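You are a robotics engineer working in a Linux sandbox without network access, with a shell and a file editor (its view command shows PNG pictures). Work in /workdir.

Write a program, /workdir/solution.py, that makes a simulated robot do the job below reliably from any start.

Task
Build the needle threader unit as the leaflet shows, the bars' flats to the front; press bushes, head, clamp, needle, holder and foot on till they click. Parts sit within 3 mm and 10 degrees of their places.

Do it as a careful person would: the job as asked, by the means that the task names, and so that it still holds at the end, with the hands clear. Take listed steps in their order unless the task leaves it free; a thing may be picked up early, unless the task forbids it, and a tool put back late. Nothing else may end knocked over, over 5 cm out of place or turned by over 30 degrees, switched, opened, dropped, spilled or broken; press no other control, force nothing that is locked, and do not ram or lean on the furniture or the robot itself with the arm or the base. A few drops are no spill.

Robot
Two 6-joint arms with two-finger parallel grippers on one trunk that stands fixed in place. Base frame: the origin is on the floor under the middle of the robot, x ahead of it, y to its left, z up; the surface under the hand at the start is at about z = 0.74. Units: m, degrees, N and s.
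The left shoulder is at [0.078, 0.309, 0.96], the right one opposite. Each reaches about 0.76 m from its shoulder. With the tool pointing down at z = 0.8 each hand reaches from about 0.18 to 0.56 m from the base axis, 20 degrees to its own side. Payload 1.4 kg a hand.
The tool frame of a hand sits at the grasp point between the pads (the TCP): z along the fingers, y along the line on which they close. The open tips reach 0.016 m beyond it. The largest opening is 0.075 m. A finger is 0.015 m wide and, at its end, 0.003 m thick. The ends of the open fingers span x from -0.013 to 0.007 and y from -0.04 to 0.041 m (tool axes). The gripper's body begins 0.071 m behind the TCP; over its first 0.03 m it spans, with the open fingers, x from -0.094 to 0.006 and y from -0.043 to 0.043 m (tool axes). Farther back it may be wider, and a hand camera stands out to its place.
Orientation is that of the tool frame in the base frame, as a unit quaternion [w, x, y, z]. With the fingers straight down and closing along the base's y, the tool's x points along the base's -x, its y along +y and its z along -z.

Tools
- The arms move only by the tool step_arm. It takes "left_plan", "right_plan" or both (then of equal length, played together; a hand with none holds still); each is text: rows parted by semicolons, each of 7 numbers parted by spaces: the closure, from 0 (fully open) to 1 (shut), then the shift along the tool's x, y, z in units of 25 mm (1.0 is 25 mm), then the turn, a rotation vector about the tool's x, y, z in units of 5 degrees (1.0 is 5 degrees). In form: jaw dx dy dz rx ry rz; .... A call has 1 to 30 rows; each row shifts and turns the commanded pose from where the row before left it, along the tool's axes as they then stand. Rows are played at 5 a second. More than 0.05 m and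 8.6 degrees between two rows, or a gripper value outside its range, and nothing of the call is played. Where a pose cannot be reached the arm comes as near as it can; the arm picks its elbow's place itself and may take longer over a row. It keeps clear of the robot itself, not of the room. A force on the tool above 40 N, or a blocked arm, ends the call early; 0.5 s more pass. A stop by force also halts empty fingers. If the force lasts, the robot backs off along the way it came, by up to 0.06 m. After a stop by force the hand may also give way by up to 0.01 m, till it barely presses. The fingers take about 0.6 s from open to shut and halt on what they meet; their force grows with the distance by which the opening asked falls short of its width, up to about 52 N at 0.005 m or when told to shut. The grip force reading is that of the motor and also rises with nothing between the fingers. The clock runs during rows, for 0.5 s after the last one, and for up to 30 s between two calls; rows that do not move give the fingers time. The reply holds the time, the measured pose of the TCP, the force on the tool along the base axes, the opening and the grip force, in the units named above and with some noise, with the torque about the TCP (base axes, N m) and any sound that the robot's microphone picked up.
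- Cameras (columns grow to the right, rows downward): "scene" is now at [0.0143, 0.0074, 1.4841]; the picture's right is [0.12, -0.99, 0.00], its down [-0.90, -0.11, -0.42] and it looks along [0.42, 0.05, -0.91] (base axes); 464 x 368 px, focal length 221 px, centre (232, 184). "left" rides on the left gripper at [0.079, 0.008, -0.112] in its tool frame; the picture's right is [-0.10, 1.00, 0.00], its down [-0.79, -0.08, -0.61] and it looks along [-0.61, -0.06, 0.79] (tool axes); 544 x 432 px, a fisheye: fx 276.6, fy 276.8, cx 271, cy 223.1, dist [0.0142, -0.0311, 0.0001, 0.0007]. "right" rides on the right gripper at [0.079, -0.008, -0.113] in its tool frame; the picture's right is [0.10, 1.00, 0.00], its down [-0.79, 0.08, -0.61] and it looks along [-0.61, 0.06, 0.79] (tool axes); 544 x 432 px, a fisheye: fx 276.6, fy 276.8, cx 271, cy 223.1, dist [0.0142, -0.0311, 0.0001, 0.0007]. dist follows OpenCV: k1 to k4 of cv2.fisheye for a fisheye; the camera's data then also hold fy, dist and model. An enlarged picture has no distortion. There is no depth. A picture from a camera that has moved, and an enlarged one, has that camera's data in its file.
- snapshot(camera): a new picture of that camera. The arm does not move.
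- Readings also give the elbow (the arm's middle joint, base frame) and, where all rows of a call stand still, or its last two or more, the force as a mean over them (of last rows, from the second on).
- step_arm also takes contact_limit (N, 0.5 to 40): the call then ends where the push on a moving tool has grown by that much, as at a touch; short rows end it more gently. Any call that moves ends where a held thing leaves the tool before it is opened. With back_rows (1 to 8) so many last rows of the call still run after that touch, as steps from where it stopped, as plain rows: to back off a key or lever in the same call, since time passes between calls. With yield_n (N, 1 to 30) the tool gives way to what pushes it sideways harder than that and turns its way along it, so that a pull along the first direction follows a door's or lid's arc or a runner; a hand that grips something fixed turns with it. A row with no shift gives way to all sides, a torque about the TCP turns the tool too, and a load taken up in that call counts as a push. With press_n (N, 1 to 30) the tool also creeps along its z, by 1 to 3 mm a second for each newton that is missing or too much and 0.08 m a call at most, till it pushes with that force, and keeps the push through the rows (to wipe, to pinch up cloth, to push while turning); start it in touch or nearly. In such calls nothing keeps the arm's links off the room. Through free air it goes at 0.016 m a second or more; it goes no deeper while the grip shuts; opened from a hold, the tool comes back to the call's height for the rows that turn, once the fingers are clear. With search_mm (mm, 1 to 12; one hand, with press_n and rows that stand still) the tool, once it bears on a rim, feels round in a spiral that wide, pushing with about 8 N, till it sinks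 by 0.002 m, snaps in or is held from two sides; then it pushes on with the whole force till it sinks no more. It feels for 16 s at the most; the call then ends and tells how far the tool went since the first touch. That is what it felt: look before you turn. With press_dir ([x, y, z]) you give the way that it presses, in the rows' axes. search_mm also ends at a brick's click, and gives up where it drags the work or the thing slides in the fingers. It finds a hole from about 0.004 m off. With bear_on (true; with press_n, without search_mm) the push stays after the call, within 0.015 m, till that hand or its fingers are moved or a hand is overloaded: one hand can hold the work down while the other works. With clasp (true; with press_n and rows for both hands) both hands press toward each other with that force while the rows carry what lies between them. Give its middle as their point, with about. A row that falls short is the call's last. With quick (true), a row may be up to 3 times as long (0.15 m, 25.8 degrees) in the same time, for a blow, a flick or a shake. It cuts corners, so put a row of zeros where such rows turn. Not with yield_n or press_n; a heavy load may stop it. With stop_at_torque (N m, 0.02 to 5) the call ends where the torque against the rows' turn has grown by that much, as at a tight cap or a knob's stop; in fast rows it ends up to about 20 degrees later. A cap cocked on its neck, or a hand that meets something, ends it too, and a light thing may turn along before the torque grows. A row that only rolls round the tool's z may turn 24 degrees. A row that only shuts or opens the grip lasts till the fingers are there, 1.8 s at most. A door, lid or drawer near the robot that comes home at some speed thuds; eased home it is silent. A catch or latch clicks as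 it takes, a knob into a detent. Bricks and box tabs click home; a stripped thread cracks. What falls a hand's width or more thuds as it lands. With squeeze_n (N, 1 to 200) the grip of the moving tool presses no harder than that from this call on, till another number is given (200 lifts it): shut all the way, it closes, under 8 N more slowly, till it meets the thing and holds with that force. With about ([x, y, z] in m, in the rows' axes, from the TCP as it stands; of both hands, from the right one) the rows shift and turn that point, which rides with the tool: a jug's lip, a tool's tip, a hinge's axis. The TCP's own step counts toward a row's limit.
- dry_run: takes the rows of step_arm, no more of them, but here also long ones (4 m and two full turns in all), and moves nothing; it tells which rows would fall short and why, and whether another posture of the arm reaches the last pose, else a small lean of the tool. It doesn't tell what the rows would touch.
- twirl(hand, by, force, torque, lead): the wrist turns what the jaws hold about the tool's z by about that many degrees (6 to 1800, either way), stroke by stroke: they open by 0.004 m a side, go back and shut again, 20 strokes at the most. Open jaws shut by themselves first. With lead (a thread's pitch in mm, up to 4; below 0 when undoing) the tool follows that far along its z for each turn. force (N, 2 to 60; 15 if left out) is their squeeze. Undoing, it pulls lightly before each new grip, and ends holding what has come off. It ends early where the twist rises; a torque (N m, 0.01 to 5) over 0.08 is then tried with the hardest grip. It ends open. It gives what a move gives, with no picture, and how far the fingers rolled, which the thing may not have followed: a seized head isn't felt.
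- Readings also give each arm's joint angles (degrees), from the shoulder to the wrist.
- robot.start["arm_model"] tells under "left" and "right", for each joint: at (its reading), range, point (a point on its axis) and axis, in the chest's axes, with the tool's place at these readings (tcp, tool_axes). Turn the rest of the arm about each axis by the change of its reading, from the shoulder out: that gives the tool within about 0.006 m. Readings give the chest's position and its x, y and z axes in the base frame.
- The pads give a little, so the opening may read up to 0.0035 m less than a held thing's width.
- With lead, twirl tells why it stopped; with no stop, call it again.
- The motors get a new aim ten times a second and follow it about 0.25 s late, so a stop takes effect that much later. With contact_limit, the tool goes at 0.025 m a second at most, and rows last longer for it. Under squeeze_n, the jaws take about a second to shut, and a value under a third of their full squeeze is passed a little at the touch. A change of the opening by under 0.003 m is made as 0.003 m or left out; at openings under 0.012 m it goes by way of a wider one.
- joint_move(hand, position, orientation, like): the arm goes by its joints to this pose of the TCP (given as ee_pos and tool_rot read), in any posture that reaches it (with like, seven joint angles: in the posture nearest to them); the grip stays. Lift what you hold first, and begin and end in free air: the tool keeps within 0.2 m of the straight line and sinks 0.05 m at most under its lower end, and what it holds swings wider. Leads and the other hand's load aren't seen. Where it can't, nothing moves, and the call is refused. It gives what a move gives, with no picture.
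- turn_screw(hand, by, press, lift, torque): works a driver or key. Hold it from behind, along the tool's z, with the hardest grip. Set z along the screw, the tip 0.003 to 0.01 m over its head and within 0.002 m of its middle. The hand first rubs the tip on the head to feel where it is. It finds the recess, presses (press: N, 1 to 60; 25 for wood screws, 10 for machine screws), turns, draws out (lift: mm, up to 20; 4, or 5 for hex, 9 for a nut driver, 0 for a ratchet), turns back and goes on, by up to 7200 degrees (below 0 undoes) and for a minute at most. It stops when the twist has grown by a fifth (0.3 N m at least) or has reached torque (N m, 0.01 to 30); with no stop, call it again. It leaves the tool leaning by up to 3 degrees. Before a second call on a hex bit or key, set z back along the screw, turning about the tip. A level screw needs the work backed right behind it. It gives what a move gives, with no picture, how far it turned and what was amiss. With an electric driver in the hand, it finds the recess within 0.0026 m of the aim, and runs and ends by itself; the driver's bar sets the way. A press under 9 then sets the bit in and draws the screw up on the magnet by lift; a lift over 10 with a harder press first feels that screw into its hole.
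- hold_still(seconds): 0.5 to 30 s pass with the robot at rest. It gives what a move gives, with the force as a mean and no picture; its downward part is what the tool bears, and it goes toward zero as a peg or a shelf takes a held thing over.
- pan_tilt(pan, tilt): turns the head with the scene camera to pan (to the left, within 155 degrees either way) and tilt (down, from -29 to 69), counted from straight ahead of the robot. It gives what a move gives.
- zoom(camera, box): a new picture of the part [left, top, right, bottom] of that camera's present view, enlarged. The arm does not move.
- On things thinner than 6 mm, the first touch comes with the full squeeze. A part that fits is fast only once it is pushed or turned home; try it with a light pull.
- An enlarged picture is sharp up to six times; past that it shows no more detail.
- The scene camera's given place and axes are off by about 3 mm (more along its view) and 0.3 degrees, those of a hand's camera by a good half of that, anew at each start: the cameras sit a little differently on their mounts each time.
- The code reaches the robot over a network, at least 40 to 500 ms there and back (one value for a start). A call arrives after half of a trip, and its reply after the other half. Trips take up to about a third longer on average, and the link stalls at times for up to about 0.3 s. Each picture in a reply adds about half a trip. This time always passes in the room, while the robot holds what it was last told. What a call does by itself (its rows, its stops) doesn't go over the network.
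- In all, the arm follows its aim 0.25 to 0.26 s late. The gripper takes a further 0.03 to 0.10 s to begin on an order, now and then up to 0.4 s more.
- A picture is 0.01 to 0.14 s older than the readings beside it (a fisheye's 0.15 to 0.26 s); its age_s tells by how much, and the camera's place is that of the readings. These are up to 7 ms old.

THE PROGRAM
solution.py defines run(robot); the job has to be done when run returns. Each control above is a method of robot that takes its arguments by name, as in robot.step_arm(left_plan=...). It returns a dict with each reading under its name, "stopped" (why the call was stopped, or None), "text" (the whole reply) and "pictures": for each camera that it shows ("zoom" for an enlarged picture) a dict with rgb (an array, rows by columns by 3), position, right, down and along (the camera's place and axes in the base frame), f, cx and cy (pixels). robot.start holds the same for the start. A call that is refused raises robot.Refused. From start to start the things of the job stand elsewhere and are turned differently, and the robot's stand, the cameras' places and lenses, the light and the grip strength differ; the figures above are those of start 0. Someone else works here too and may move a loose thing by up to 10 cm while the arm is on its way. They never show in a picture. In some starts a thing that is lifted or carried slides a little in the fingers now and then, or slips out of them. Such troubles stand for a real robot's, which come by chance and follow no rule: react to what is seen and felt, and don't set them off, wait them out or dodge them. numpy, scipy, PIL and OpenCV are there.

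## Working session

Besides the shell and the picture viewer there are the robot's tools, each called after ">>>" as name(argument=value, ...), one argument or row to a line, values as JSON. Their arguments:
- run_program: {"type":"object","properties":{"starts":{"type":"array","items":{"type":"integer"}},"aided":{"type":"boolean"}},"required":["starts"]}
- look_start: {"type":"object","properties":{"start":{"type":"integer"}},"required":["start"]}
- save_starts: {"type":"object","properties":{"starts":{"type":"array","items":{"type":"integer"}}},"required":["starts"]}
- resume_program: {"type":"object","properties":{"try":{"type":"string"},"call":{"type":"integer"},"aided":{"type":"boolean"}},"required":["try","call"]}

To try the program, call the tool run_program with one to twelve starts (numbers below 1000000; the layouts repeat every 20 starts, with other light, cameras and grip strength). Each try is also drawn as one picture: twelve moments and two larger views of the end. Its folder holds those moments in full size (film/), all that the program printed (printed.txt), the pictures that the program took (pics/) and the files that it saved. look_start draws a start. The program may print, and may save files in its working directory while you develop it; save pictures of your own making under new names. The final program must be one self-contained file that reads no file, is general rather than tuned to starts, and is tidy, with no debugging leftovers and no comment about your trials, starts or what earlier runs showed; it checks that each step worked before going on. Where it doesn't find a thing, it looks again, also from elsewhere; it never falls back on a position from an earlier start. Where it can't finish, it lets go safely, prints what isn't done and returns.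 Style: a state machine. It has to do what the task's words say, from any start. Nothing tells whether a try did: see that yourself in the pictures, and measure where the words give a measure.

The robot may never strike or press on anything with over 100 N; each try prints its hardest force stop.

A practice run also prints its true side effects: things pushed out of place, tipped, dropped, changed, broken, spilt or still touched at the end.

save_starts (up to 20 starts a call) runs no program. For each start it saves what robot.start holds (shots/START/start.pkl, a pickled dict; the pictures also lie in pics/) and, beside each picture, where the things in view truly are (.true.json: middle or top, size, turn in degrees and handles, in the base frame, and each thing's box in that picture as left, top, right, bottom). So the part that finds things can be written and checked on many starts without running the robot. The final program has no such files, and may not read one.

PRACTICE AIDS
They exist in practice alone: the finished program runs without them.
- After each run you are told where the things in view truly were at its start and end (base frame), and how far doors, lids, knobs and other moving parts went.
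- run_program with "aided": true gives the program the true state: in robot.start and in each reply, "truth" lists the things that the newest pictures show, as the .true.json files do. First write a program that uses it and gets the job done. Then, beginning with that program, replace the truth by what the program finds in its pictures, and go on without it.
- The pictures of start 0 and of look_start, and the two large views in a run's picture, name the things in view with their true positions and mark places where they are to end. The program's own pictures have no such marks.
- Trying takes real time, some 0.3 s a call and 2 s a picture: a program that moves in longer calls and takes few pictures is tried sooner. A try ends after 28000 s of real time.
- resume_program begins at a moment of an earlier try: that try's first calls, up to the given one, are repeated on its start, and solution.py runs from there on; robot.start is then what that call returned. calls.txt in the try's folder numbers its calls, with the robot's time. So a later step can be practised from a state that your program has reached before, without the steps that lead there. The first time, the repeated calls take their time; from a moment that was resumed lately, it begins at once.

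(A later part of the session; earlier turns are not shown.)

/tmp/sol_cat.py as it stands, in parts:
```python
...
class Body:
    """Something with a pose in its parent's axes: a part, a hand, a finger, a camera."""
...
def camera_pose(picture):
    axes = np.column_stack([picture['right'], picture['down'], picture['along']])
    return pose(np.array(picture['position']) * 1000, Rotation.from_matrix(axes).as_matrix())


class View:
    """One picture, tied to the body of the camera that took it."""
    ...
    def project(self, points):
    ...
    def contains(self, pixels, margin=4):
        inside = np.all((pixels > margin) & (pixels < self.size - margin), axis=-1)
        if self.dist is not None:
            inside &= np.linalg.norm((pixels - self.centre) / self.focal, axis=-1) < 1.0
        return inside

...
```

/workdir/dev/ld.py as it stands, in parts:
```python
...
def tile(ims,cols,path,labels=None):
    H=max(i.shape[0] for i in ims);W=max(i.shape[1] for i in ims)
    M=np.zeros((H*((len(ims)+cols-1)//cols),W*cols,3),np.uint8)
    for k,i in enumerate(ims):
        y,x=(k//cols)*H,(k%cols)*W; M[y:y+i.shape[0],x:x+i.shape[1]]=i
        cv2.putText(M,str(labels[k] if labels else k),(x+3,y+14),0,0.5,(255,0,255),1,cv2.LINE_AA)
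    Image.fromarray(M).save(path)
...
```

>>> run_program(
  starts=[20,21,22,25,26,28,31,33,35,38],
)

```text
start 20: the program ran to its end; ended at 394 s after 129 calls; force stops 0; side effects: none; picture: runs/016_start20/film.png
truly, at the start (base frame, m): threader shaft middle [0.42, 0.14, 0.812], turned -90.0 degrees; needle bar middle [0.421, -0.13, 0.818], turned -90.0 degrees; presser bar middle [0.421, -0.195, 0.835], turned -90.0 degrees; oil ring middle [0.35, -0.13, 0.764], turned -90.0 degrees; presser spring middle [0.35, -0.195, 0.778], turned -90.0 degrees; presser collar middle [0.35, -0.26, 0.765], turned -90.0 degrees; return spring middle [0.42, 0.205, 0.772], turned -90.0 degrees; threader lever middle [0.35, 0.155, 0.766], turned -90.0 degrees; stop collar middle [0.35, 0.23, 0.765], turned -90.0 degrees; bronze bush middle [0.452, -0.088, 0.761], turned 123.0 degrees; bronze bush middle [0.453, 0.095, 0.761], turned -6.0 degrees; threader head middle [0.294, 0.136, 0.767], turned -90.0 degrees; needle clamp middle [0.29, -0.136, 0.77], turned -90.0 degrees; foot holder middle [0.288, -0.195, 0.771], turned -90.0 degrees; zigzag foot middle [0.285, -0.26, 0.765], turned -90.0 degrees; head frame middle [0.35, 0.005, 0.818], turned -90.0 degrees
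truly, at the end (base frame, m): threader shaft middle [0.42, 0.14, 0.812], turned -90.0 degrees; needle bar middle [0.421, -0.13, 0.818], turned -90.0 degrees; presser bar middle [0.421, -0.195, 0.835], turned -90.0 degrees; oil ring middle [0.35, -0.13, 0.764], turned -90.0 degrees; presser spring middle [0.35, -0.195, 0.778], turned -90.0 degrees; presser collar middle [0.35, -0.26, 0.765], turned -90.0 degrees; return spring middle [0.42, 0.205, 0.772], turned -90.0 degrees; threader lever middle [0.35, 0.155, 0.766], turned -90.0 degrees; stop collar middle [0.35, 0.23, 0.765], turned -90.0 degrees; bronze bush middle [0.453, 0.095, 0.761], turned -6.0 degrees; threader head middle [0.294, 0.136, 0.767], turned -90.0 degrees; needle clamp middle [0.29, -0.136, 0.77], turned -90.0 degrees; foot holder middle [0.288, -0.195, 0.771], turned -90.0 degrees; zigzag foot middle [0.285, -0.26, 0.765], turned -90.0 degrees; head frame middle [0.35, 0.005, 0.818], turned -90.0 degrees; threader leaflet middle [0.637, -0.061, 0.873], turned -79.0 degrees

start 21: the program ran to its end; ended at 291 s after 102 calls; force stops 0; side effects: none; picture: runs/016_start21/film.png
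truly, at the start (base frame, m): threader shaft middle [0.47, 0.24, 0.812], turned -90.0 degrees; needle bar middle [0.471, -0.03, 0.818], turned -90.0 degrees; presser bar middle [0.471, -0.095, 0.835], turned -90.0 degrees; oil ring middle [0.4, -0.03, 0.764], turned -90.0 degrees; presser spring middle [0.4, -0.095, 0.778], turned -90.0 degrees; presser collar middle [0.4, -0.16, 0.765], turned -90.0 degrees; threader lever middle [0.4, 0.255, 0.766], turned -90.0 degrees; stop collar middle [0.4, 0.33, 0.765], turned -90.0 degrees; bronze bush middle [0.474, 0.376, 0.761], turned 26.0 degrees; bronze bush middle [0.496, 0.277, 0.761], turned 84.0 degrees; threader head middle [0.344, 0.236, 0.767], turned -90.0 degrees; needle clamp middle [0.34, -0.036, 0.77], turned -90.0 degrees; foot holder middle [0.338, -0.095, 0.771], turned -90.0 degrees; zigzag foot middle [0.335, -0.16, 0.765], turned -90.0 degrees; head frame middle [0.4, 0.105, 0.818], turned -90.0 degrees; threader parts board middle [0.375, 0.105, 0.758], turned -90.0 degrees
truly, at the end (base frame, m): threader shaft middle [0.47, 0.24, 0.812], turned -90.0 degrees; needle bar middle [0.471, -0.03, 0.818], turned -90.0 degrees; presser bar middle [0.471, -0.095, 0.835], turned -90.0 degrees; oil ring middle [0.4, -0.03, 0.764], turned -90.0 degrees; presser spring middle [0.4, -0.095, 0.778], turned -90.0 degrees; presser collar middle [0.4, -0.16, 0.765], turned -90.0 degrees; threader lever middle [0.4, 0.255, 0.766], turned -90.0 degrees; stop collar middle [0.4, 0.33, 0.765], turned -90.0 degrees; bronze bush middle [0.474, 0.376, 0.761], turned 26.0 degrees; bronze bush middle [0.496, 0.277, 0.761], turned 84.0 degrees; threader head middle [0.344, 0.236, 0.767], turned -90.0 degrees; needle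 clamp middle [0.34, -0.036, 0.77], turned -90.0 degrees; foot holder middle [0.338, -0.095, 0.771], turned -90.0 degrees; zigzag foot middle [0.335, -0.16, 0.765], turned -90.0 degrees; head frame middle [0.4, 0.105, 0.818], turned -90.0 degrees; threader parts board middle [0.375, 0.105, 0.758], turned -90.0 degrees

start 22: the program ran to its end; ended at 452 s after 123 calls; force stops 0; side effects: none; picture: runs/016_start22/film.png
truly, at the start (base frame, m): threader shaft middle [0.52, 0.19, 0.812], turned -90.0 degrees; needle bar middle [0.521, -0.08, 0.818], turned -90.0 degrees; presser bar middle [0.521, -0.145, 0.835], turned -90.0 degrees; oil ring middle [0.45, -0.08, 0.764], turned -90.0 degrees; presser spring middle [0.45, -0.145, 0.778], turned -90.0 degrees; presser collar middle [0.45, -0.21, 0.765], turned -90.0 degrees; threader lever middle [0.45, 0.205, 0.766], turned -90.0 degrees; stop collar middle [0.45, 0.28, 0.765], turned -90.0 degrees; bronze bush middle [0.379, 0.267, 0.761], turned -52.0 degrees; threader head middle [0.395, 0.186, 0.767], turned -90.0 degrees; needle clamp middle [0.39, -0.086, 0.77], turned -90.0 degrees; foot holder middle [0.388, -0.145, 0.771], turned -90.0 degrees; zigzag foot middle [0.385, -0.21, 0.765], turned -90.0 degrees; head frame middle [0.45, 0.055, 0.818], turned -90.0 degrees; threader parts board middle [0.425, 0.055, 0.758], turned -90.0 degrees
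truly, at the end (base frame, m): threader shaft middle [0.52, 0.19, 0.812], turned -90.0 degrees; needle bar middle [0.521, -0.08, 0.818], turned -90.0 degrees; presser bar middle [0.521, -0.145, 0.835], turned -90.0 degrees; oil ring middle [0.45, -0.08, 0.764], turned -90.0 degrees; presser spring middle [0.45, -0.145, 0.778], turned -90.0 degrees; presser collar middle [0.45, -0.21, 0.765], turned -90.0 degrees; threader lever middle [0.45, 0.205, 0.766], turned -90.0 degrees; stop collar middle [0.45, 0.28, 0.765], turned -90.0 degrees; bronze bush middle [0.379, 0.267, 0.761], turned -52.0 degrees; threader head middle [0.395, 0.186, 0.767], turned -90.0 degrees; needle clamp middle [0.39, -0.086, 0.77], turned -90.0 degrees; foot holder middle [0.388, -0.145, 0.771], turned -90.0 degrees; zigzag foot middle [0.385, -0.21, 0.765], turned -90.0 degrees; head frame middle [0.45, 0.055, 0.818], turned -90.0 degrees; threader parts board middle [0.425, 0.055, 0.758], turned -90.0 degrees; threader leaflet middle [0.732, -0.011, 0.873], turned -80.0 degrees

start 25: the program ran to its end; ended at 19 s after 24 calls; force stops 0; side effects: none; picture: runs/016_start25/film.png
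truly, at the start (base frame, m): threader shaft middle [0.47, 0.14, 0.812], turned -90.0 degrees; needle bar middle [0.471, -0.13, 0.818], turned -90.0 degrees; presser bar middle [0.471, -0.195, 0.835], turned -90.0 degrees; oil ring middle [0.4, -0.13, 0.764], turned -90.0 degrees; presser spring middle [0.4, -0.195, 0.778], turned -90.0 degrees; presser collar middle [0.4, -0.26, 0.765], turned -90.0 degrees; return spring middle [0.47, 0.205, 0.772], turned -90.0 degrees; threader lever middle [0.4, 0.155, 0.766], turned -90.0 degrees; stop collar middle [0.4, 0.23, 0.765], turned -90.0 degrees; bronze bush middle [0.231, 0.145, 0.761], turned -23.0 degrees; bronze bush middle [0.523, 0.094, 0.761], turned 126.0 degrees; threader head middle [0.344, 0.136, 0.767], turned -90.0 degrees; needle clamp middle [0.34, -0.136, 0.77], turned -90.0 degrees; foot holder middle [0.338, -0.195, 0.771], turned -90.0 degrees; zigzag foot middle [0.335, -0.26, 0.765], turned -90.0 degrees; head frame middle [0.4, 0.005, 0.818], turned -90.0 degrees
truly, at the end (base frame, m): threader shaft middle [0.47, 0.14, 0.812], turned -90.0 degrees; needle bar middle [0.471, -0.13, 0.818], turned -90.0 degrees; presser bar middle [0.471, -0.195, 0.835], turned -90.0 degrees; oil ring middle [0.4, -0.13, 0.764], turned -90.0 degrees; presser spring middle [0.4, -0.195, 0.778], turned -90.0 degrees; presser collar middle [0.4, -0.26, 0.765], turned -90.0 degrees; return spring middle [0.47, 0.205, 0.772], turned -90.0 degrees; threader lever middle [0.4, 0.155, 0.766], turned -90.0 degrees; stop collar middle [0.4, 0.23, 0.765], turned -90.0 degrees; bronze bush middle [0.231, 0.145, 0.761], turned -23.0 degrees; bronze bush middle [0.523, 0.094, 0.761], turned 126.0 degrees; threader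 head middle [0.344, 0.136, 0.767], turned -90.0 degrees; needle clamp middle [0.34, -0.136, 0.77], turned -90.0 degrees; foot holder middle [0.338, -0.195, 0.771], turned -90.0 degrees; zigzag foot middle [0.335, -0.26, 0.765], turned -90.0 degrees

start 26: the program ran to its end; ended at 27 s after 24 calls; force stops 0; side effects: none; picture: runs/016_start26/film.png
truly, at the start (base frame, m): threader shaft middle [0.47, 0.24, 0.812], turned -90.0 degrees; needle bar middle [0.471, -0.03, 0.818], turned -90.0 degrees; presser bar middle [0.471, -0.095, 0.835], turned -90.0 degrees; oil ring middle [0.4, -0.03, 0.764], turned -90.0 degrees; presser spring middle [0.4, -0.095, 0.778], turned -90.0 degrees; presser collar middle [0.4, -0.16, 0.765], turned -90.0 degrees; return spring middle [0.47, 0.305, 0.772], turned -90.0 degrees; threader lever middle [0.4, 0.255, 0.766], turned -90.0 degrees; stop collar middle [0.4, 0.33, 0.765], turned -90.0 degrees; bronze bush middle [0.37, -0.024, 0.761], turned -160.0 degrees; bronze bush middle [0.534, 0.333, 0.747], turned 63.0 degrees; threader head middle [0.345, 0.236, 0.767], turned -90.0 degrees; needle clamp middle [0.34, -0.036, 0.77], turned -90.0 degrees; foot holder middle [0.338, -0.095, 0.771], turned -90.0 degrees; zigzag foot middle [0.335, -0.16, 0.765], turned -90.0 degrees; head frame middle [0.4, 0.105, 0.818], turned -90.0 degrees
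truly, at the end (base frame, m): threader shaft middle [0.47, 0.24, 0.812], turned -90.0 degrees; needle bar middle [0.471, -0.03, 0.818], turned -90.0 degrees; presser bar middle [0.471, -0.095, 0.835], turned -90.0 degrees; oil ring middle [0.4, -0.03, 0.764], turned -90.0 degrees; presser spring middle [0.4, -0.095, 0.778], turned -90.0 degrees; presser collar middle [0.4, -0.16, 0.765], turned -90.0 degrees; threader lever middle [0.4, 0.255, 0.766], turned -90.0 degrees; stop collar middle [0.4, 0.33, 0.765], turned -90.0 degrees; bronze bush middle [0.37, -0.024, 0.761], turned -160.0 degrees; threader head middle [0.345, 0.236, 0.767], turned -90.0 degrees; needle clamp middle [0.34, -0.036, 0.77], turned -90.0 degrees; foot holder middle [0.338, -0.095, 0.771], turned -90.0 degrees; zigzag foot middle [0.335, -0.16, 0.765], turned -90.0 degrees

start 28: the program ran to its end; ended at 23 s after 24 calls; force stops 0; side effects: none; picture: runs/016_start28/film.png
truly, at the start (base frame, m): threader shaft middle [0.57, 0.14, 0.812], turned -90.0 degrees; needle bar middle [0.571, -0.13, 0.818], turned -90.0 degrees; presser bar middle [0.571, -0.195, 0.835], turned -90.0 degrees; oil ring middle [0.5, -0.13, 0.764], turned -90.0 degrees; presser spring middle [0.5, -0.195, 0.778], turned -90.0 degrees; presser collar middle [0.5, -0.26, 0.765], turned -90.0 degrees; return spring middle [0.57, 0.205, 0.772], turned -90.0 degrees; threader lever middle [0.5, 0.155, 0.766], turned -90.0 degrees; stop collar middle [0.5, 0.23, 0.765], turned -90.0 degrees; bronze bush middle [0.635, 0.248, 0.748], turned 91.0 degrees; bronze bush middle [0.394, 0.079, 0.761], turned -95.0 degrees; threader head middle [0.444, 0.136, 0.767], turned -90.0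 degrees; needle clamp middle [0.44, -0.136, 0.77], turned -90.0 degrees; foot holder middle [0.438, -0.195, 0.771], turned -90.0 degrees; zigzag foot middle [0.435, -0.26, 0.765], turned -90.0 degrees; head frame middle [0.5, 0.005, 0.818], turned -90.0 degrees
truly, at the end (base frame, m): threader shaft middle [0.57, 0.14, 0.812], turned -90.0 degrees; needle bar middle [0.571, -0.13, 0.818], turned -90.0 degrees; presser bar middle [0.571, -0.195, 0.835], turned -90.0 degrees; oil ring middle [0.5, -0.13, 0.764], turned -90.0 degrees; presser spring middle [0.5, -0.195, 0.778], turned -90.0 degrees; presser collar middle [0.5, -0.26, 0.765], turned -90.0 degrees; threader lever middle [0.5, 0.155, 0.766], turned -90.0 degrees; bronze bush middle [0.635, 0.248, 0.748], turned 91.0 degrees; bronze bush middle [0.394, 0.079, 0.761], turned -95.0 degrees; threader head middle [0.444, 0.136, 0.767], turned -90.0 degrees; needle clamp middle [0.44, -0.136, 0.77], turned -90.0 degrees; machine needle middle [0.38, -0.13, 0.772], turned -90.0 degrees; foot holder middle [0.438, -0.195, 0.771], turned -90.0 degrees; zigzag foot middle [0.435, -0.26, 0.765], turned -90.0 degrees

start 31: the program ran to its end; ended at 20 s after 24 calls; force stops 0; side effects: none; picture: runs/016_start31/film.png
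truly, at the start (base frame, m): threader shaft middle [0.42, 0.29, 0.812], turned -90.0 degrees; needle bar middle [0.421, 0.02, 0.818], turned -90.0 degrees; presser bar middle [0.421, -0.045, 0.835], turned -90.0 degrees; oil ring middle [0.35, 0.02, 0.764], turned -90.0 degrees; presser spring middle [0.35, -0.045, 0.778], turned -90.0 degrees; presser collar middle [0.35, -0.11, 0.765], turned -90.0 degrees; return spring middle [0.42, 0.355, 0.772], turned -90.0 degrees; threader lever middle [0.35, 0.305, 0.766], turned -90.0 degrees; stop collar middle [0.35, 0.38, 0.765], turned -90.0 degrees; bronze bush middle [0.386, 0.278, 0.761], turned 62.0 degrees; bronze bush middle [0.231, 0.145, 0.761], turned -18.0 degrees; threader head middle [0.295, 0.286, 0.767], turned -90.0 degrees; needle clamp middle [0.29, 0.014, 0.77], turned -90.0 degrees; foot holder middle [0.288, -0.045, 0.771], turned -90.0 degrees; zigzag foot middle [0.285, -0.11, 0.765], turned -90.0 degrees; head frame middle [0.35, 0.155, 0.818], turned -90.0 degrees
truly, at the end (base frame, m): threader shaft middle [0.42, 0.29, 0.812], turned -90.0 degrees; needle bar middle [0.421, 0.02, 0.818], turned -90.0 degrees; presser bar middle [0.421, -0.045, 0.835], turned -90.0 degrees; oil ring middle [0.35, 0.02, 0.764], turned -90.0 degrees; presser spring middle [0.35, -0.045, 0.778], turned -90.0 degrees; presser collar middle [0.35, -0.11, 0.765], turned -90.0 degrees; return spring middle [0.42, 0.355, 0.772], turned -90.0 degrees; threader lever middle [0.35, 0.305, 0.766], turned -90.0 degrees; stop collar middle [0.35, 0.38, 0.765], turned -90.0 degrees; bronze bush middle [0.386, 0.278, 0.761], turned 62.0 degrees; bronze bush middle [0.231, 0.145, 0.761], turned -18.0 degrees; threader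 head middle [0.295, 0.286, 0.767], turned -90.0 degrees; needle clamp middle [0.29, 0.014, 0.77], turned -90.0 degrees; foot holder middle [0.288, -0.045, 0.771], turned -90.0 degrees; zigzag foot middle [0.285, -0.11, 0.765], turned -90.0 degrees; head frame middle [0.35, 0.155, 0.818], turned -90.0 degrees

start 33: the program ran to its end; ended at 22 s after 24 calls; force stops 0; side effects: none; picture: runs/016_start33/film.png
truly, at the start (base frame, m): threader shaft middle [0.42, 0.24, 0.812], turned -90.0 degrees; needle bar middle [0.421, -0.03, 0.818], turned -90.0 degrees; presser bar middle [0.421, -0.095, 0.835], turned -90.0 degrees; oil ring middle [0.35, -0.03, 0.764], turned -90.0 degrees; presser spring middle [0.35, -0.095, 0.778], turned -90.0 degrees; presser collar middle [0.35, -0.16, 0.765], turned -90.0 degrees; return spring middle [0.42, 0.305, 0.772], turned -90.0 degrees; threader lever middle [0.35, 0.255, 0.766], turned -90.0 degrees; stop collar middle [0.35, 0.33, 0.765], turned -90.0 degrees; bronze bush middle [0.507, 0.235, 0.748], turned -146.0 degrees; bronze bush middle [0.409, 0.003, 0.761], turned -22.0 degrees; threader head middle [0.295, 0.236, 0.767], turned -90.0 degrees; needle clamp middle [0.29, -0.036, 0.77], turned -90.0 degrees; foot holder middle [0.288, -0.095, 0.771], turned -90.0 degrees; zigzag foot middle [0.285, -0.16, 0.765], turned -90.0 degrees; head frame middle [0.35, 0.105, 0.818], turned -90.0 degrees
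truly, at the end (base frame, m): threader shaft middle [0.42, 0.24, 0.812], turned -90.0 degrees; needle bar middle [0.421, -0.03, 0.818], turned -90.0 degrees; presser bar middle [0.421, -0.095, 0.835], turned -90.0 degrees; oil ring middle [0.35, -0.03, 0.764], turned -90.0 degrees; presser spring middle [0.35, -0.095, 0.778], turned -90.0 degrees; presser collar middle [0.35, -0.16, 0.765], turned -90.0 degrees; return spring middle [0.42, 0.305, 0.772], turned -90.0 degrees; threader lever middle [0.35, 0.255, 0.766], turned -90.0 degrees; stop collar middle [0.35, 0.33, 0.765], turned -90.0 degrees; bronze bush middle [0.507, 0.235, 0.748], turned -146.0 degrees; bronze bush middle [0.409, 0.003, 0.761], turned -22.0 degrees; threader head middle [0.295, 0.236, 0.767], turned -90.0 degrees; needle clamp middle [0.29, -0.036, 0.77], turned -90.0 degrees; foot holder middle [0.288, -0.095, 0.771], turned -90.0 degrees; zigzag foot middle [0.285, -0.16, 0.765], turned -90.0 degrees

start 35: the program ran to its end; ended at 22 s after 24 calls; force stops 0; side effects: none; picture: runs/016_start35/film.png
truly, at the start (base frame, m): threader shaft middle [0.42, 0.14, 0.812], turned -90.0 degrees; needle bar middle [0.421, -0.13, 0.818], turned -90.0 degrees; presser bar middle [0.421, -0.195, 0.835], turned -90.0 degrees; oil ring middle [0.35, -0.13, 0.764], turned -90.0 degrees; presser spring middle [0.35, -0.195, 0.778], turned -90.0 degrees; presser collar middle [0.35, -0.26, 0.765], turned -90.0 degrees; return spring middle [0.42, 0.205, 0.772], turned -90.0 degrees; threader lever middle [0.35, 0.155, 0.766], turned -90.0 degrees; stop collar middle [0.35, 0.23, 0.765], turned -90.0 degrees; bronze bush middle [0.486, -0.071, 0.748], turned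 15.0 degrees; bronze bush middle [0.367, -0.095, 0.761], turned 57.0 degrees; threader head middle [0.294, 0.136, 0.767], turned -90.0 degrees; needle clamp middle [0.29, -0.136, 0.77], turned -90.0 degrees; foot holder middle [0.288, -0.195, 0.771], turned -90.0 degrees; zigzag foot middle [0.285, -0.26, 0.765], turned -90.0 degrees; head frame middle [0.35, 0.005, 0.818], turned -90.0 degrees
truly, at the end (base frame, m): threader shaft middle [0.42, 0.14, 0.812], turned -90.0 degrees; needle bar middle [0.421, -0.13, 0.818], turned -90.0 degrees; presser bar middle [0.421, -0.195, 0.835], turned -90.0 degrees; oil ring middle [0.35, -0.13, 0.764], turned -90.0 degrees; presser spring middle [0.35, -0.195, 0.778], turned -90.0 degrees; presser collar middle [0.35, -0.26, 0.765], turned -90.0 degrees; return spring middle [0.42, 0.205, 0.772], turned -90.0 degrees; threader lever middle [0.35, 0.155, 0.766], turned -90.0 degrees; stop collar middle [0.35, 0.23, 0.765], turned -90.0 degrees; bronze bush middle [0.486, -0.071, 0.748], turned 15.0 degrees; bronze bush middle [0.367, -0.095, 0.761], turned 57.0 degrees; threader head middle [0.294, 0.136, 0.767], turned -90.0 degrees; needle clamp middle [0.29, -0.136, 0.77], turned -90.0 degrees; foot holder middle [0.288, -0.195, 0.771], turned -90.0 degrees; zigzag foot middle [0.285, -0.26, 0.765], turned -90.0 degrees

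start 38: the program ran to its end; ended at 24 s after 24 calls; force stops 0; side effects: none; picture: runs/016_start38/film.png
truly, at the start (base frame, m): threader shaft middle [0.57, 0.24, 0.812], turned -90.0 degrees; needle bar middle [0.571, -0.03, 0.818], turned -90.0 degrees; presser bar middle [0.571, -0.095, 0.835], turned -90.0 degrees; oil ring middle [0.5, -0.03, 0.764], turned -90.0 degrees; presser spring middle [0.5, -0.095, 0.778], turned -90.0 degrees; presser collar middle [0.5, -0.16, 0.765], turned -90.0 degrees; threader lever middle [0.5, 0.255, 0.766], turned -90.0 degrees; stop collar middle [0.5, 0.33, 0.765], turned -90.0 degrees; bronze bush middle [0.58, 0.019, 0.761], turned -111.0 degrees; bronze bush middle [0.328, 0.066, 0.761], turned -56.0 degrees; threader head middle [0.444, 0.236, 0.767], turned -90.0 degrees; needle clamp middle [0.44, -0.036, 0.77], turned -90.0 degrees; foot holder middle [0.438, -0.095, 0.771], turned -90.0 degrees; zigzag foot middle [0.435, -0.16, 0.765], turned -90.0 degrees
truly, at the end (base frame, m): needle bar middle [0.571, -0.03, 0.818], turned -90.0 degrees; presser bar middle [0.571, -0.095, 0.835], turned -90.0 degrees; oil ring middle [0.5, -0.03, 0.764], turned -90.0 degrees; presser spring middle [0.5, -0.095, 0.778], turned -90.0 degrees; presser collar middle [0.5, -0.16, 0.765], turned -90.0 degrees; threader lever middle [0.5, 0.255, 0.766], turned -90.0 degrees; bronze bush middle [0.328, 0.066, 0.761], turned -56.0 degrees; threader head middle [0.444, 0.236, 0.767], turned -90.0 degrees; needle clamp middle [0.44, -0.036, 0.77], turned -90.0 degrees; foot holder middle [0.438, -0.095, 0.771], turned -90.0 degrees; zigzag foot middle [0.435, -0.16, 0.765], turned -90.0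 degrees
```

```bash
cd /workdir; cat runs/016_start2[012]/log.txt | cut -c1-400; head -qn1 runs/016*/log.txt
```

```text
[344.56   6.42 753.  ]
{'stopped': None, 'text': 'every row is in reach', 'every row is in reach': '', 'pictures': {}}
travel [ 0.3 -2.   0.8]
False 48 [ 0.02 -0.17  0.07] [-0.15 -0.31 -0.29] [(11, [3.8, -0.1, 4.1]), (3, [3.5, -0.1, 3.8]), (3, [1.3, 0.9, 1.5]), (3, [-0.1, -0.3, -0.2]), (3, [0.0, -0.6, -0.1]), (3, [0.0, 0.5, -0.0]), (3, [-0.1, -0.6, -0.1]), (3, [0.2, 0.2, -0.0]), (3, [0.0, -0.2, 0.1])]
True 22 [-0.06 -0.06 -0.01] [-0.04 -0.45 -0.25] [(3, [0.1, 0.2, -0.5]), (3, [-0.1, -0.3, -0.2]), (3, [-0.1, -0.1, -0.0])]
True 22 [ 0.23 -0.06  0.2 ] [0.12 0.02 0.4 ] [(12, [-0.2, -1.7, 0.5]), (3, [-0.5, -1.2, 0.4])]
True 21 [-0.14 -0.22 -0.17] [0.04 0.17 0.25] [(3, [1.0, -0.4, 0.5]), (3, [0.5, 0.1, 0.1]), (3, [-0.1, -0.2, -0.2])]
True 6 [ 0.04  0.18 -0.39] [0.18 0.02 0.18] [(11, [0.1, 0.8, -0.3]), (3, [0.1, 0.3, 0.0]), (3, [0.0, 0.2, -0.4])]
True 25 [0.09 0.18 0.23] [ 0.11 -0.2   0.03] [(3, [-0.8, -0.1, -0.5]), (3, [-0.3, 0.6, 0.0]), (3, [0.6, -0.6, 0.4]), (3, [0.4, 0.4, 0.1]), (3, [-0.0, -0.5, -0.1]), (3, [0.1, 0.2, 0.2])]
travel [-0.7 -0.  -3.1]
False 31 [-0.25 -0.31  0.08] [0.29 0.02 0.08] [(12, [0.0, 1.0, 0.8]), (3, [-0.1, 0.5, 0.7]), (3, [-0.2, -1.1, 0.3]), (3, [0.3, 0.5, -0.0]), (3, [-0.3, -0.7, 0.2]), (3, [0.3, 0.6, -0.1]), (3, [-0.5, -0.4, -0.0]), (3, [0.4, 0.8, -0.1]), (3, [-0.3, -0.3, 0.1])]
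True 29 [-0.02 -0.03  0.02] [0.29 0.17 0.21] [(3, [0.5, -0.5, -0.2]), (3, [-0.4, 0.4, -0.7]), (3, [0.6, 0.3, 0.2]), (3, [-0.2, -0.7, -0.1]), (3, [0.1, 0.7, 0.2]), (3, [-0.0, -0.0, 0.0])]
True 6 [0.07 0.16 0.17] [0.25 0.18 0.31] [(17, [0.4, 0.6, 0.4]), (3, [0.1, 0.2, 0.2])]
True 16 [-0.05 -0.12 -0.05] [ 0.04 -0.18  0.25] [(3, [-0.4, 0.5, -1.0]), (3, [0.5, -1.4, 0.4]), (3, [0.4, -0.4, 0.3])]
True 58 [-0.03 -0.05 -0.08] [ 0.12 -0.31  0.29] [(3, [-1.2, 0.1, 0.7]), (3, [1.1, -0.9, 1.6]), (3, [1.3, -0.5, 1.3]), (3, [0.2, 0.2, 0.0]), (3, [-0.0, -0.1, -0.1])]
True 65 [ 0.08 -0.1   0.01] [-0.01 -0.39  0.27] [(3, [-1.5, 0.8, 1.5]), (3, [-0.1, 0.2, 2.1]), (3, [0.4, -0.7, 1.9]), (3, [0.2, -0.2, 0.6]), (3, [0.1, 0.4, -0.3]), (3, [-0.8, -0.3, -0.1]), (3, [0.2, 0.4, -0.3]), (3, [0.1, -0.1, 0.0])]
[[0.43 1.19 1.25 1.23 1.02 0.84]
 [0.52 1.37 1.16 1.34 1.23 0.91]]
[395.26 107.53 753.  ]
{'stopped': None, 'text': 'every row is in reach', 'every row is in reach': '', 'pictures': {}}
travel [ 0.8 -1.3  1.8]
True 17 [-0.13 -0.21 -0.09] [-0.4  -0.2  -0.25] [(12, [0.9, -0.9, 0.2]), (3, [0.7, 0.5, 0.2]), (3, [0.1, -0.5, 0.0]), (3, [0.1, 0.3, 0.2]), (3, [-0.1, -0.2, -0.1])]
True 4 [0.16 0.04 0.21] [-0.18 -0.09 -0.18] [(7, [0.5, -0.4, 0.3]), (3, [0.2, 0.0, 0.2])]
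True 49 [ 0.03 -0.02  0.32] [ 0.22 -0.2   0.07] [(10, [-0.2, 0.7, 2.0]), (3, [0.0, 0.6, 2.0]), (3, [0.6, -0.3, 1.9]), (3, [0.1, 0.9, 0.5]), (3, [-0.1, -0.4, 0.6]), (3, [0.2, 0.2, 0.4]), (3, [0.0, -0.4, 0.4]), (3, [0.0, -0.0, 0.3])]
True 5 [ 0.07 -0.24 -0.04] [0.11 0.02 0.03] [(3, [0.5, -0.0, 0.6])]
True 42 [ 0.01 -0.11  0.09] [0.15 0.02 0.29] [(14, [0.3, 0.1, 1.7]), (3, [0.3, -0.0, 1.6]), (3, [-0.1, 0.2, 1.0]), (3, [0.0, -0.1, 0.1])]
True 38 [0.08 0.08 0.3 ] [0.   0.17 0.  ] [(3, [0.7, 1.1, 1.3]), (3, [0.3, 0.6, 0.6])]
travel [0.7 1.2 0.7]
True 49 [-0.2   0.18 -0.07] [ 0.09 -0.3   0.05] [(11, [0.0, 0.1, 3.1]), (3, [-0.1, -0.0, 2.8]), (3, [-0.3, 0.1, 1.0]), (3, [-0.4, 0.3, 0.0])]
True 3 [0.22 0.16 0.03] [-0.09 -0.25  0.22] [(3, [0.4, 0.2, 0.1]), (3, [0.2, 0.2, 0.0])]
True 4 [ 0.04 -0.1   0.73] [-0.33 -0.08 -0.01] [(8, [0.1, 0.4, 0.8]), (3, [0.0, -0.1, 0.7])]
True 21 [ 0.13 -0.17 -0.  ] [-0.06  0.11  0.07] [(3, [1.4, -0.3, 1.0]), (3, [0.1, -0.2, -0.0])]
True 5 [ 0.12 -0.19  0.25] [ 0.15  0.02 -0.23] [(11, [0.4, -0.1, 0.7]), (3, [0.1, -0.2, 0.2])]
True 13 [-0.17  0.03 -0.22] [ 0.15  0.02 -0.23] [(3, [0.6, 0.3, -0.0]), (3, [-0.6, -0.2, -0.4]), (3, [-0.2, 0.0, -0.2])]
[[0.49 1.15 1.11 1.35 1.25 0.78]
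 [0.44 1.69 1.05 1.38 1.13 0.78]]
[235.97  93.67 753.  ]
{'stopped': None, 'text': 'every row is in reach', 'every row is in reach': '', 'pictures': {}}
travel [ 2.6 -1.4  2.4]
True 35 [-0.08  0.27 -0.02] [ 0.18 -0.2   0.18] [(12, [-0.1, 0.2, 1.2]), (3, [0.1, 0.6, 1.1]), (3, [0.5, 0.1, 0.7]), (3, [0.0, -0.8, -0.0]), (3, [-0.1, 0.3, -0.0])]
True 46 [-0.    0.02  0.18] [ 0.14 -0.45 -0.07] [(3, [-0.6, 0.3, -1.5]), (3, [-0.2, 0.5, -0.4]), (3, [0.1, -0.2, 0.1]), (3, [-0.1, 0.3, 0.2]), (3, [-0.0, 0.0, 0.2])]
True 44 [-0.05  0.01  0.34] [-0.01 -0.2  -0.36] [(11, [1.3, 0.3, 3.1]), (3, [1.4, 0.4, 2.9]), (3, [-0.2, -0.2, 0.8]), (3, [-0.1, 0.4, 0.4]), (3, [-0.1, 0.0, 0.3])]
True 52 [ 0.05 -0.01  0.15] [-0.04  0.02 -0.25] [(3, [-0.4, 0.5, 1.8]), (3, [0.9, 0.4, 2.1]), (3, [0.8, -0.1, 1.3]), (3, [-0.1, 0.6, 0.1]), (3, [0.1, -1.0, 0.2]), (3, [0.0, -0.0, 0.2])]
True 24 [-0.21  0.02 -0.2 ] [-0.18  0.02 -0.18] [(16, [1.9, 0.2, 2.1]), (3, [1.6, 0.3, 1.8])]
True 6 [ 0.04 -0.05 -0.62] [-0.11 -0.09 -0.03] [(3, [-0.4, 0.2, -1.1])]
travel [ 1.8  0.7 -0.4]
True 41 [-0.23  0.09  0.14] [ 0.15 -0.21  0.28] [(9, [-0.8, 0.2, 1.5]), (3, [-0.4, 0.5, 1.5]), (3, [-0.3, -0.0, 0.9])]
True 40 [ 0.16  0.21 -0.06] [ 0.12 -0.31  0.29] [(3, [-1.6, 0.4, 0.0]), (3, [-0.7, -0.1, 0.2]), (3, [0.2, 0.2, -0.1])]
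True 30 [ 0.02 -0.11  0.21] [-0.02 -0.16  0.11] [(13, [1.2, 0.2, 2.6]), (3, [0.7, -0.3, 2.3]), (3, [-0.6, -0.1, -0.4]), (3, [0.4, 0.7, -0.2]), (3, [0.0, -0.1, 0.2])]
True 25 [0.19 0.19 0.05] [ 0.12 -0.05  0.16] [(3, [-0.7, -1.1, -0.9]), (3, [0.2, 0.6, -0.4]), (3, [-0.1, -0.6, 0.3]), (3, [0.5, 0.5, 0.3]), (3, [0.2, 0.2, 0.1])]
True 19 [ 0.09  0.26 -0.04] [-0.03  0.37  0.19] [(16, [-0.0, -1.7, 0.2]), (3, [0.5, -0.1, 0.1]), (3, [-0.3, -0.1, -0.3]), (3, [0.2, 0.3, -0.1]), (3, [0.1, 0.3, -0.0])]
True 42 [ 0.01  0.14 -0.19] [0.2  0.68 0.12] [(3, [1.6, -1.6, 1.3]), (3, [1.0, -0.4, 0.4]), (3, [0.0, -0.3, 0.1]), (3, [-0.1, -0.3, -0.1]), (3, [0.0, 0.1, -0.2])]
[[0.47 1.08 1.07 1.4  1.07 0.86]
 [0.42 1.58 1.26 1.57 1.05 0.84]]
[344.56   6.42 753.  ]
[395.26 107.53 753.  ]
[235.97  93.67 753.  ]
[241.98 241.11 753.  ]
[389.19 105.74 753.  ]
[477.67  10.97 753.  ]
[340.11 161.08 753.  ]
[332.46  54.74 753.  ]
[339.31  12.33 753.  ]
[331.47 142.86 753.  ]
```

```bash
cd /workdir; cat > /tmp/l.py <<'E'
import sys; sys.path.insert(0,'/workdir/dev')
from ld import *
ims=[]
for s in (20,22,25,33):
    P=pickle.load(open(f'runs/016_start{s}/pics.pkl','rb'))
    ims+=[P['whole']['rgb'],P[90,230]['rgb'],P[90,0]['rgb'],P[-110,230]['rgb']]
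tile(ims,4,'/tmp/a.png')
E
python3 /tmp/l.py; ls -l --time-style=full-iso runs/016*/log.txt | cut -c30-
```

```text
 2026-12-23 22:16:21.260379361 +0000 runs/016_start20/log.txt
 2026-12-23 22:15:13.085782984 +0000 runs/016_start21/log.txt
 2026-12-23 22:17:35.653990421 +0000 runs/016_start22/log.txt
 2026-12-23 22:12:31.969776188 +0000 runs/016_start25/log.txt
 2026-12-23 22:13:08.043674202 +0000 runs/016_start26/log.txt
 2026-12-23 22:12:30.201776114 +0000 runs/016_start28/log.txt
 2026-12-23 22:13:04.669777567 +0000 runs/016_start31/log.txt
 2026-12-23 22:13:34.529778827 +0000 runs/016_start33/log.txt
 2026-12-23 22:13:02.281777467 +0000 runs/016_start35/log.txt
 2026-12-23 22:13:03.346377412 +0000 runs/016_start38/log.txt
```

View /tmp/a.png

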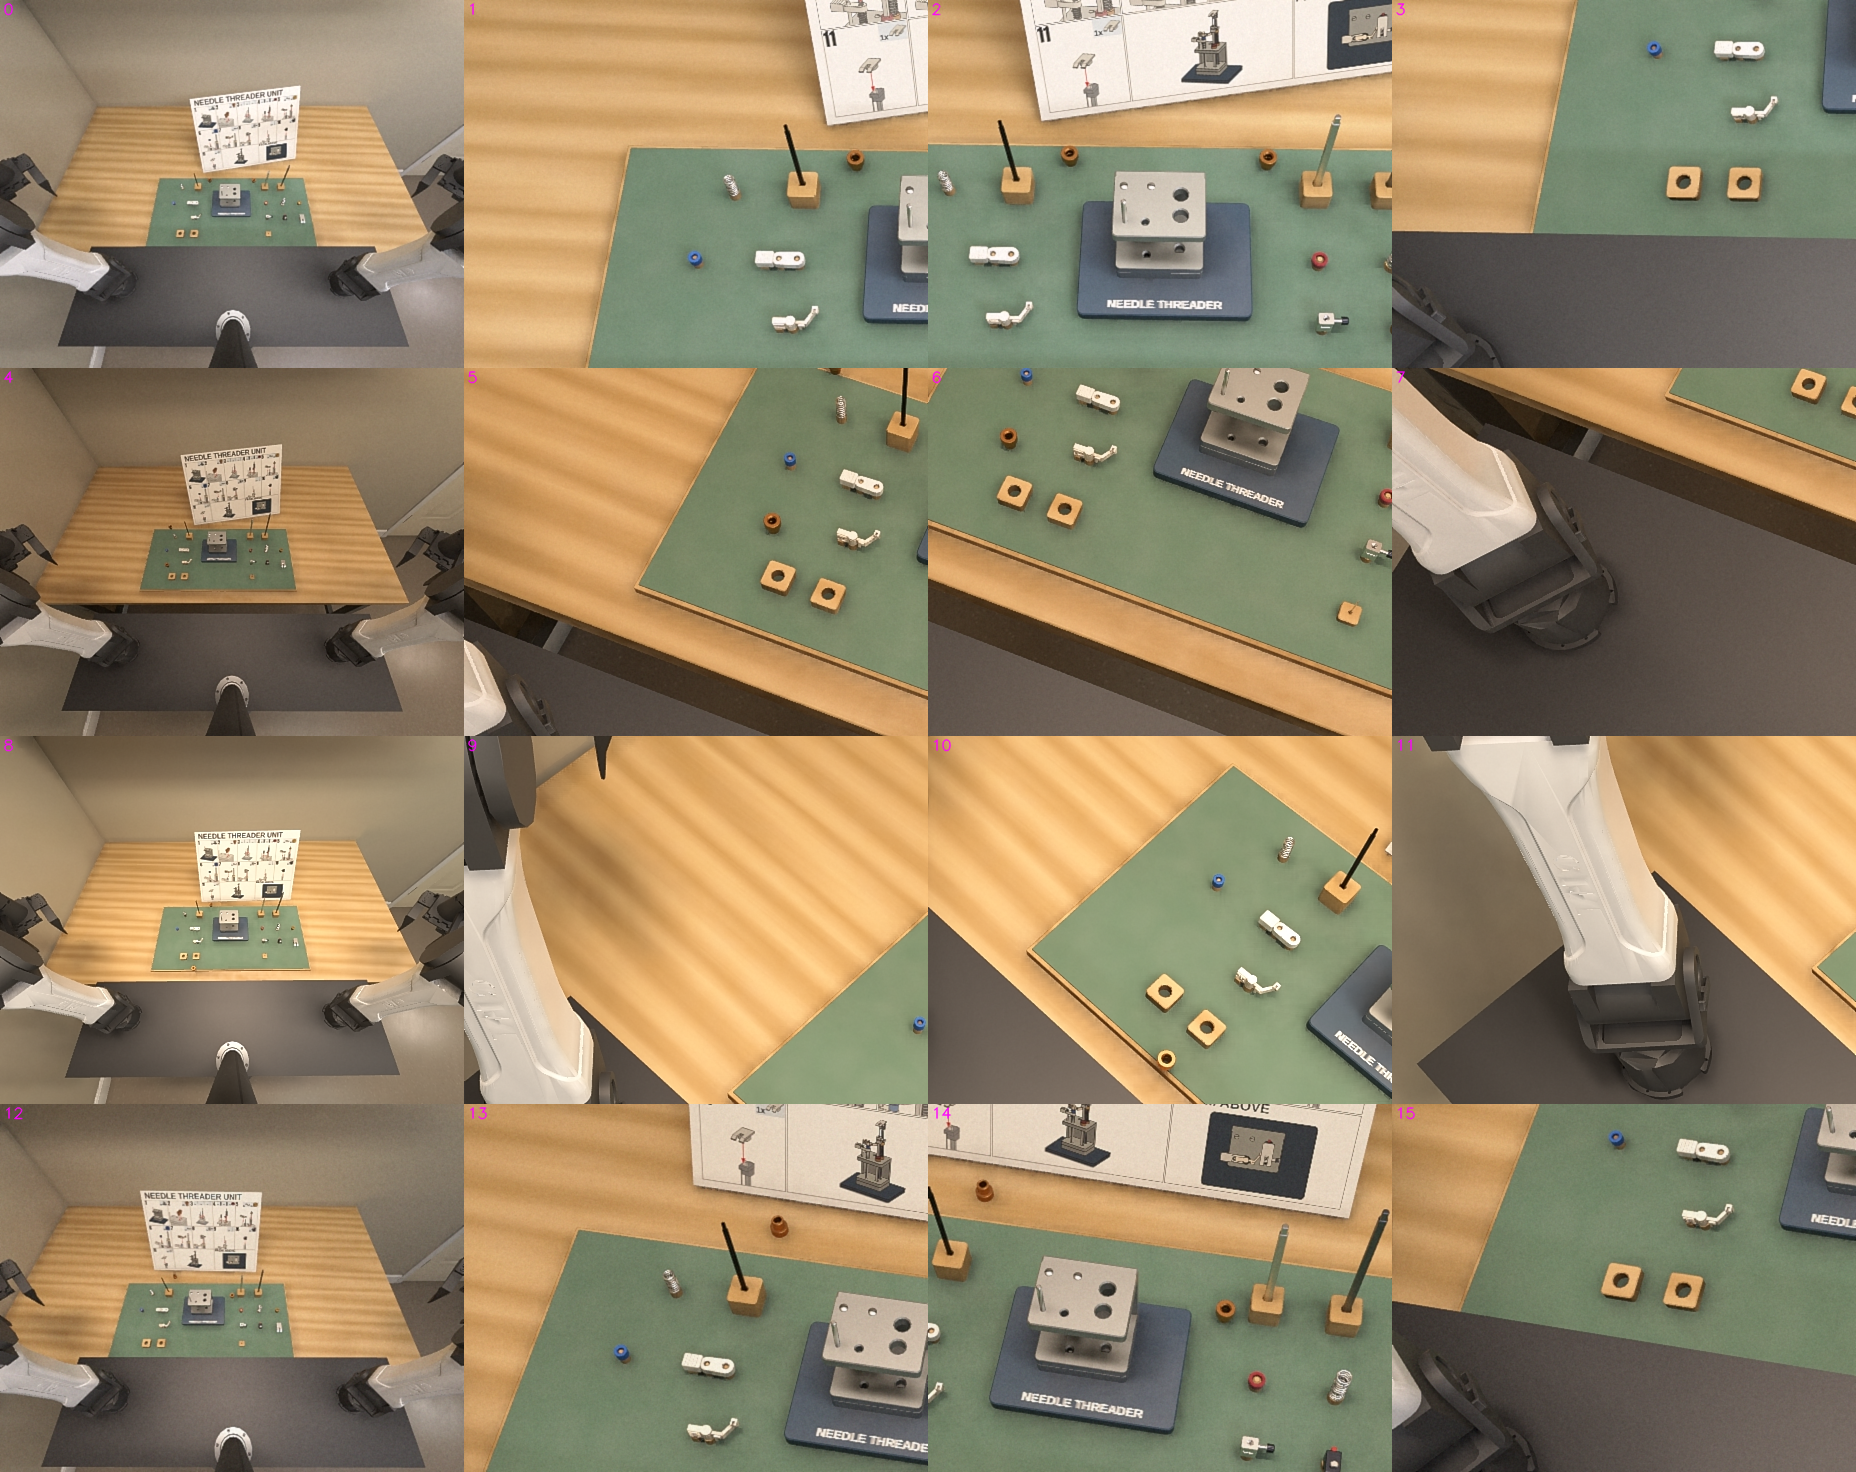

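```bash
cd /workdir; cat > /tmp/l.py <<'E'
import sys; sys.path.insert(0,'/workdir/dev')
from ld import *
B={20:[(452,-88,761),(453,95,761)],21:[(474,376,761),(496,277,761)],22:[(379,267,761),(574,284,761)],25:[(231,145,761),(523,94,761)],26:[(370,-24,761),(534,333,747)],28:[(635,248,748),(394,79,761)],31:[(386,278,761),(231,145,761)],33:[(507,235,748),(409,3,761)],35:[(486,-71,748),(367,-95,761)],38:[(580,19,761),(328,66,761)]}
ims=[];lab=[]
for s,bs in B.items():
    P=pickle.load(open(f'runs/016_start{s}/pics.pkl','rb'))
    for b in bs:
        for k,p in list(P.items())[2:8]+[('w',P['whole2'])]:
            v=View(p,Body('c',camera_pose(p))); u=v.project(np.array(b,float))
            if v.contains(u,15):
                ims.append(cv2.resize(cv2.getRectSubPix(v.rgb,(50,50) if k!='w' else (16,16),tuple(u)),(300,300),interpolation=cv2.INTER_CUBIC)); lab.append(f'{s} {b}'); break
tile(ims,5,'/tmp/a.png',lab)
for s in range(20):
    for c in ('scene','left','right'):
        for t in json.load(open(f'shots/{s}/pics/000_{c}.true.json'))['things']:
            if 'bush' in t['name'] and (t['tilt'] or t['centre'][2]<0.76): print(s,t)
E
python3 /tmp/l.py
```

```text
6 {'name': 'bronze bush', 'centre': [0.534, 0.333, 0.747], 'size': [0.016, 0.016, 0.017], 'yaw': 63.0, 'tilt': 75, 'foot_top_z': [0.735, 0.76]}
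6 {'name': 'bronze bush', 'centre': [0.534, 0.333, 0.747], 'size': [0.016, 0.016, 0.017], 'yaw': 63.0, 'tilt': 75, 'foot_top_z': [0.735, 0.76]}
6 {'name': 'bronze bush', 'centre': [0.534, 0.333, 0.747], 'size': [0.016, 0.016, 0.017], 'yaw': 63.0, 'tilt': 75, 'foot_top_z': [0.735, 0.76], 'box': [438, 266, 445, 274]}
13 {'name': 'bronze bush', 'centre': [0.507, 0.235, 0.748], 'size': [0.016, 0.016, 0.017], 'yaw': -145.0, 'tilt': 180, 'foot_top_z': [0.74, 0.757]}
13 {'name': 'bronze bush', 'centre': [0.507, 0.235, 0.748], 'size': [0.016, 0.016, 0.017], 'yaw': -145.0, 'tilt': 180, 'foot_top_z': [0.74, 0.757], 'box': [233, 198, 243, 210]}
13 {'name': 'bronze bush', 'centre': [0.507, 0.235, 0.748], 'size': [0.016, 0.016, 0.017], 'yaw': -145.0, 'tilt': 180, 'foot_top_z': [0.74, 0.757], 'box': [504, 234, 511, 243]}
15 {'name': 'bronze bush', 'centre': [0.486, -0.071, 0.748], 'size': [0.016, 0.016, 0.017], 'yaw': 15.0, 'tilt': 0, 'foot_top_z': [0.74, 0.757]}
15 {'name': 'bronze bush', 'centre': [0.486, -0.071, 0.748], 'size': [0.016, 0.016, 0.017], 'yaw': 15.0, 'tilt': 0, 'foot_top_z': [0.74, 0.757]}
15 {'name': 'bronze bush', 'centre': [0.486, -0.071, 0.748], 'size': [0.016, 0.016, 0.017], 'yaw': 15.0, 'tilt': 0, 'foot_top_z': [0.74, 0.757], 'box': [296, 226, 305, 238]}
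```

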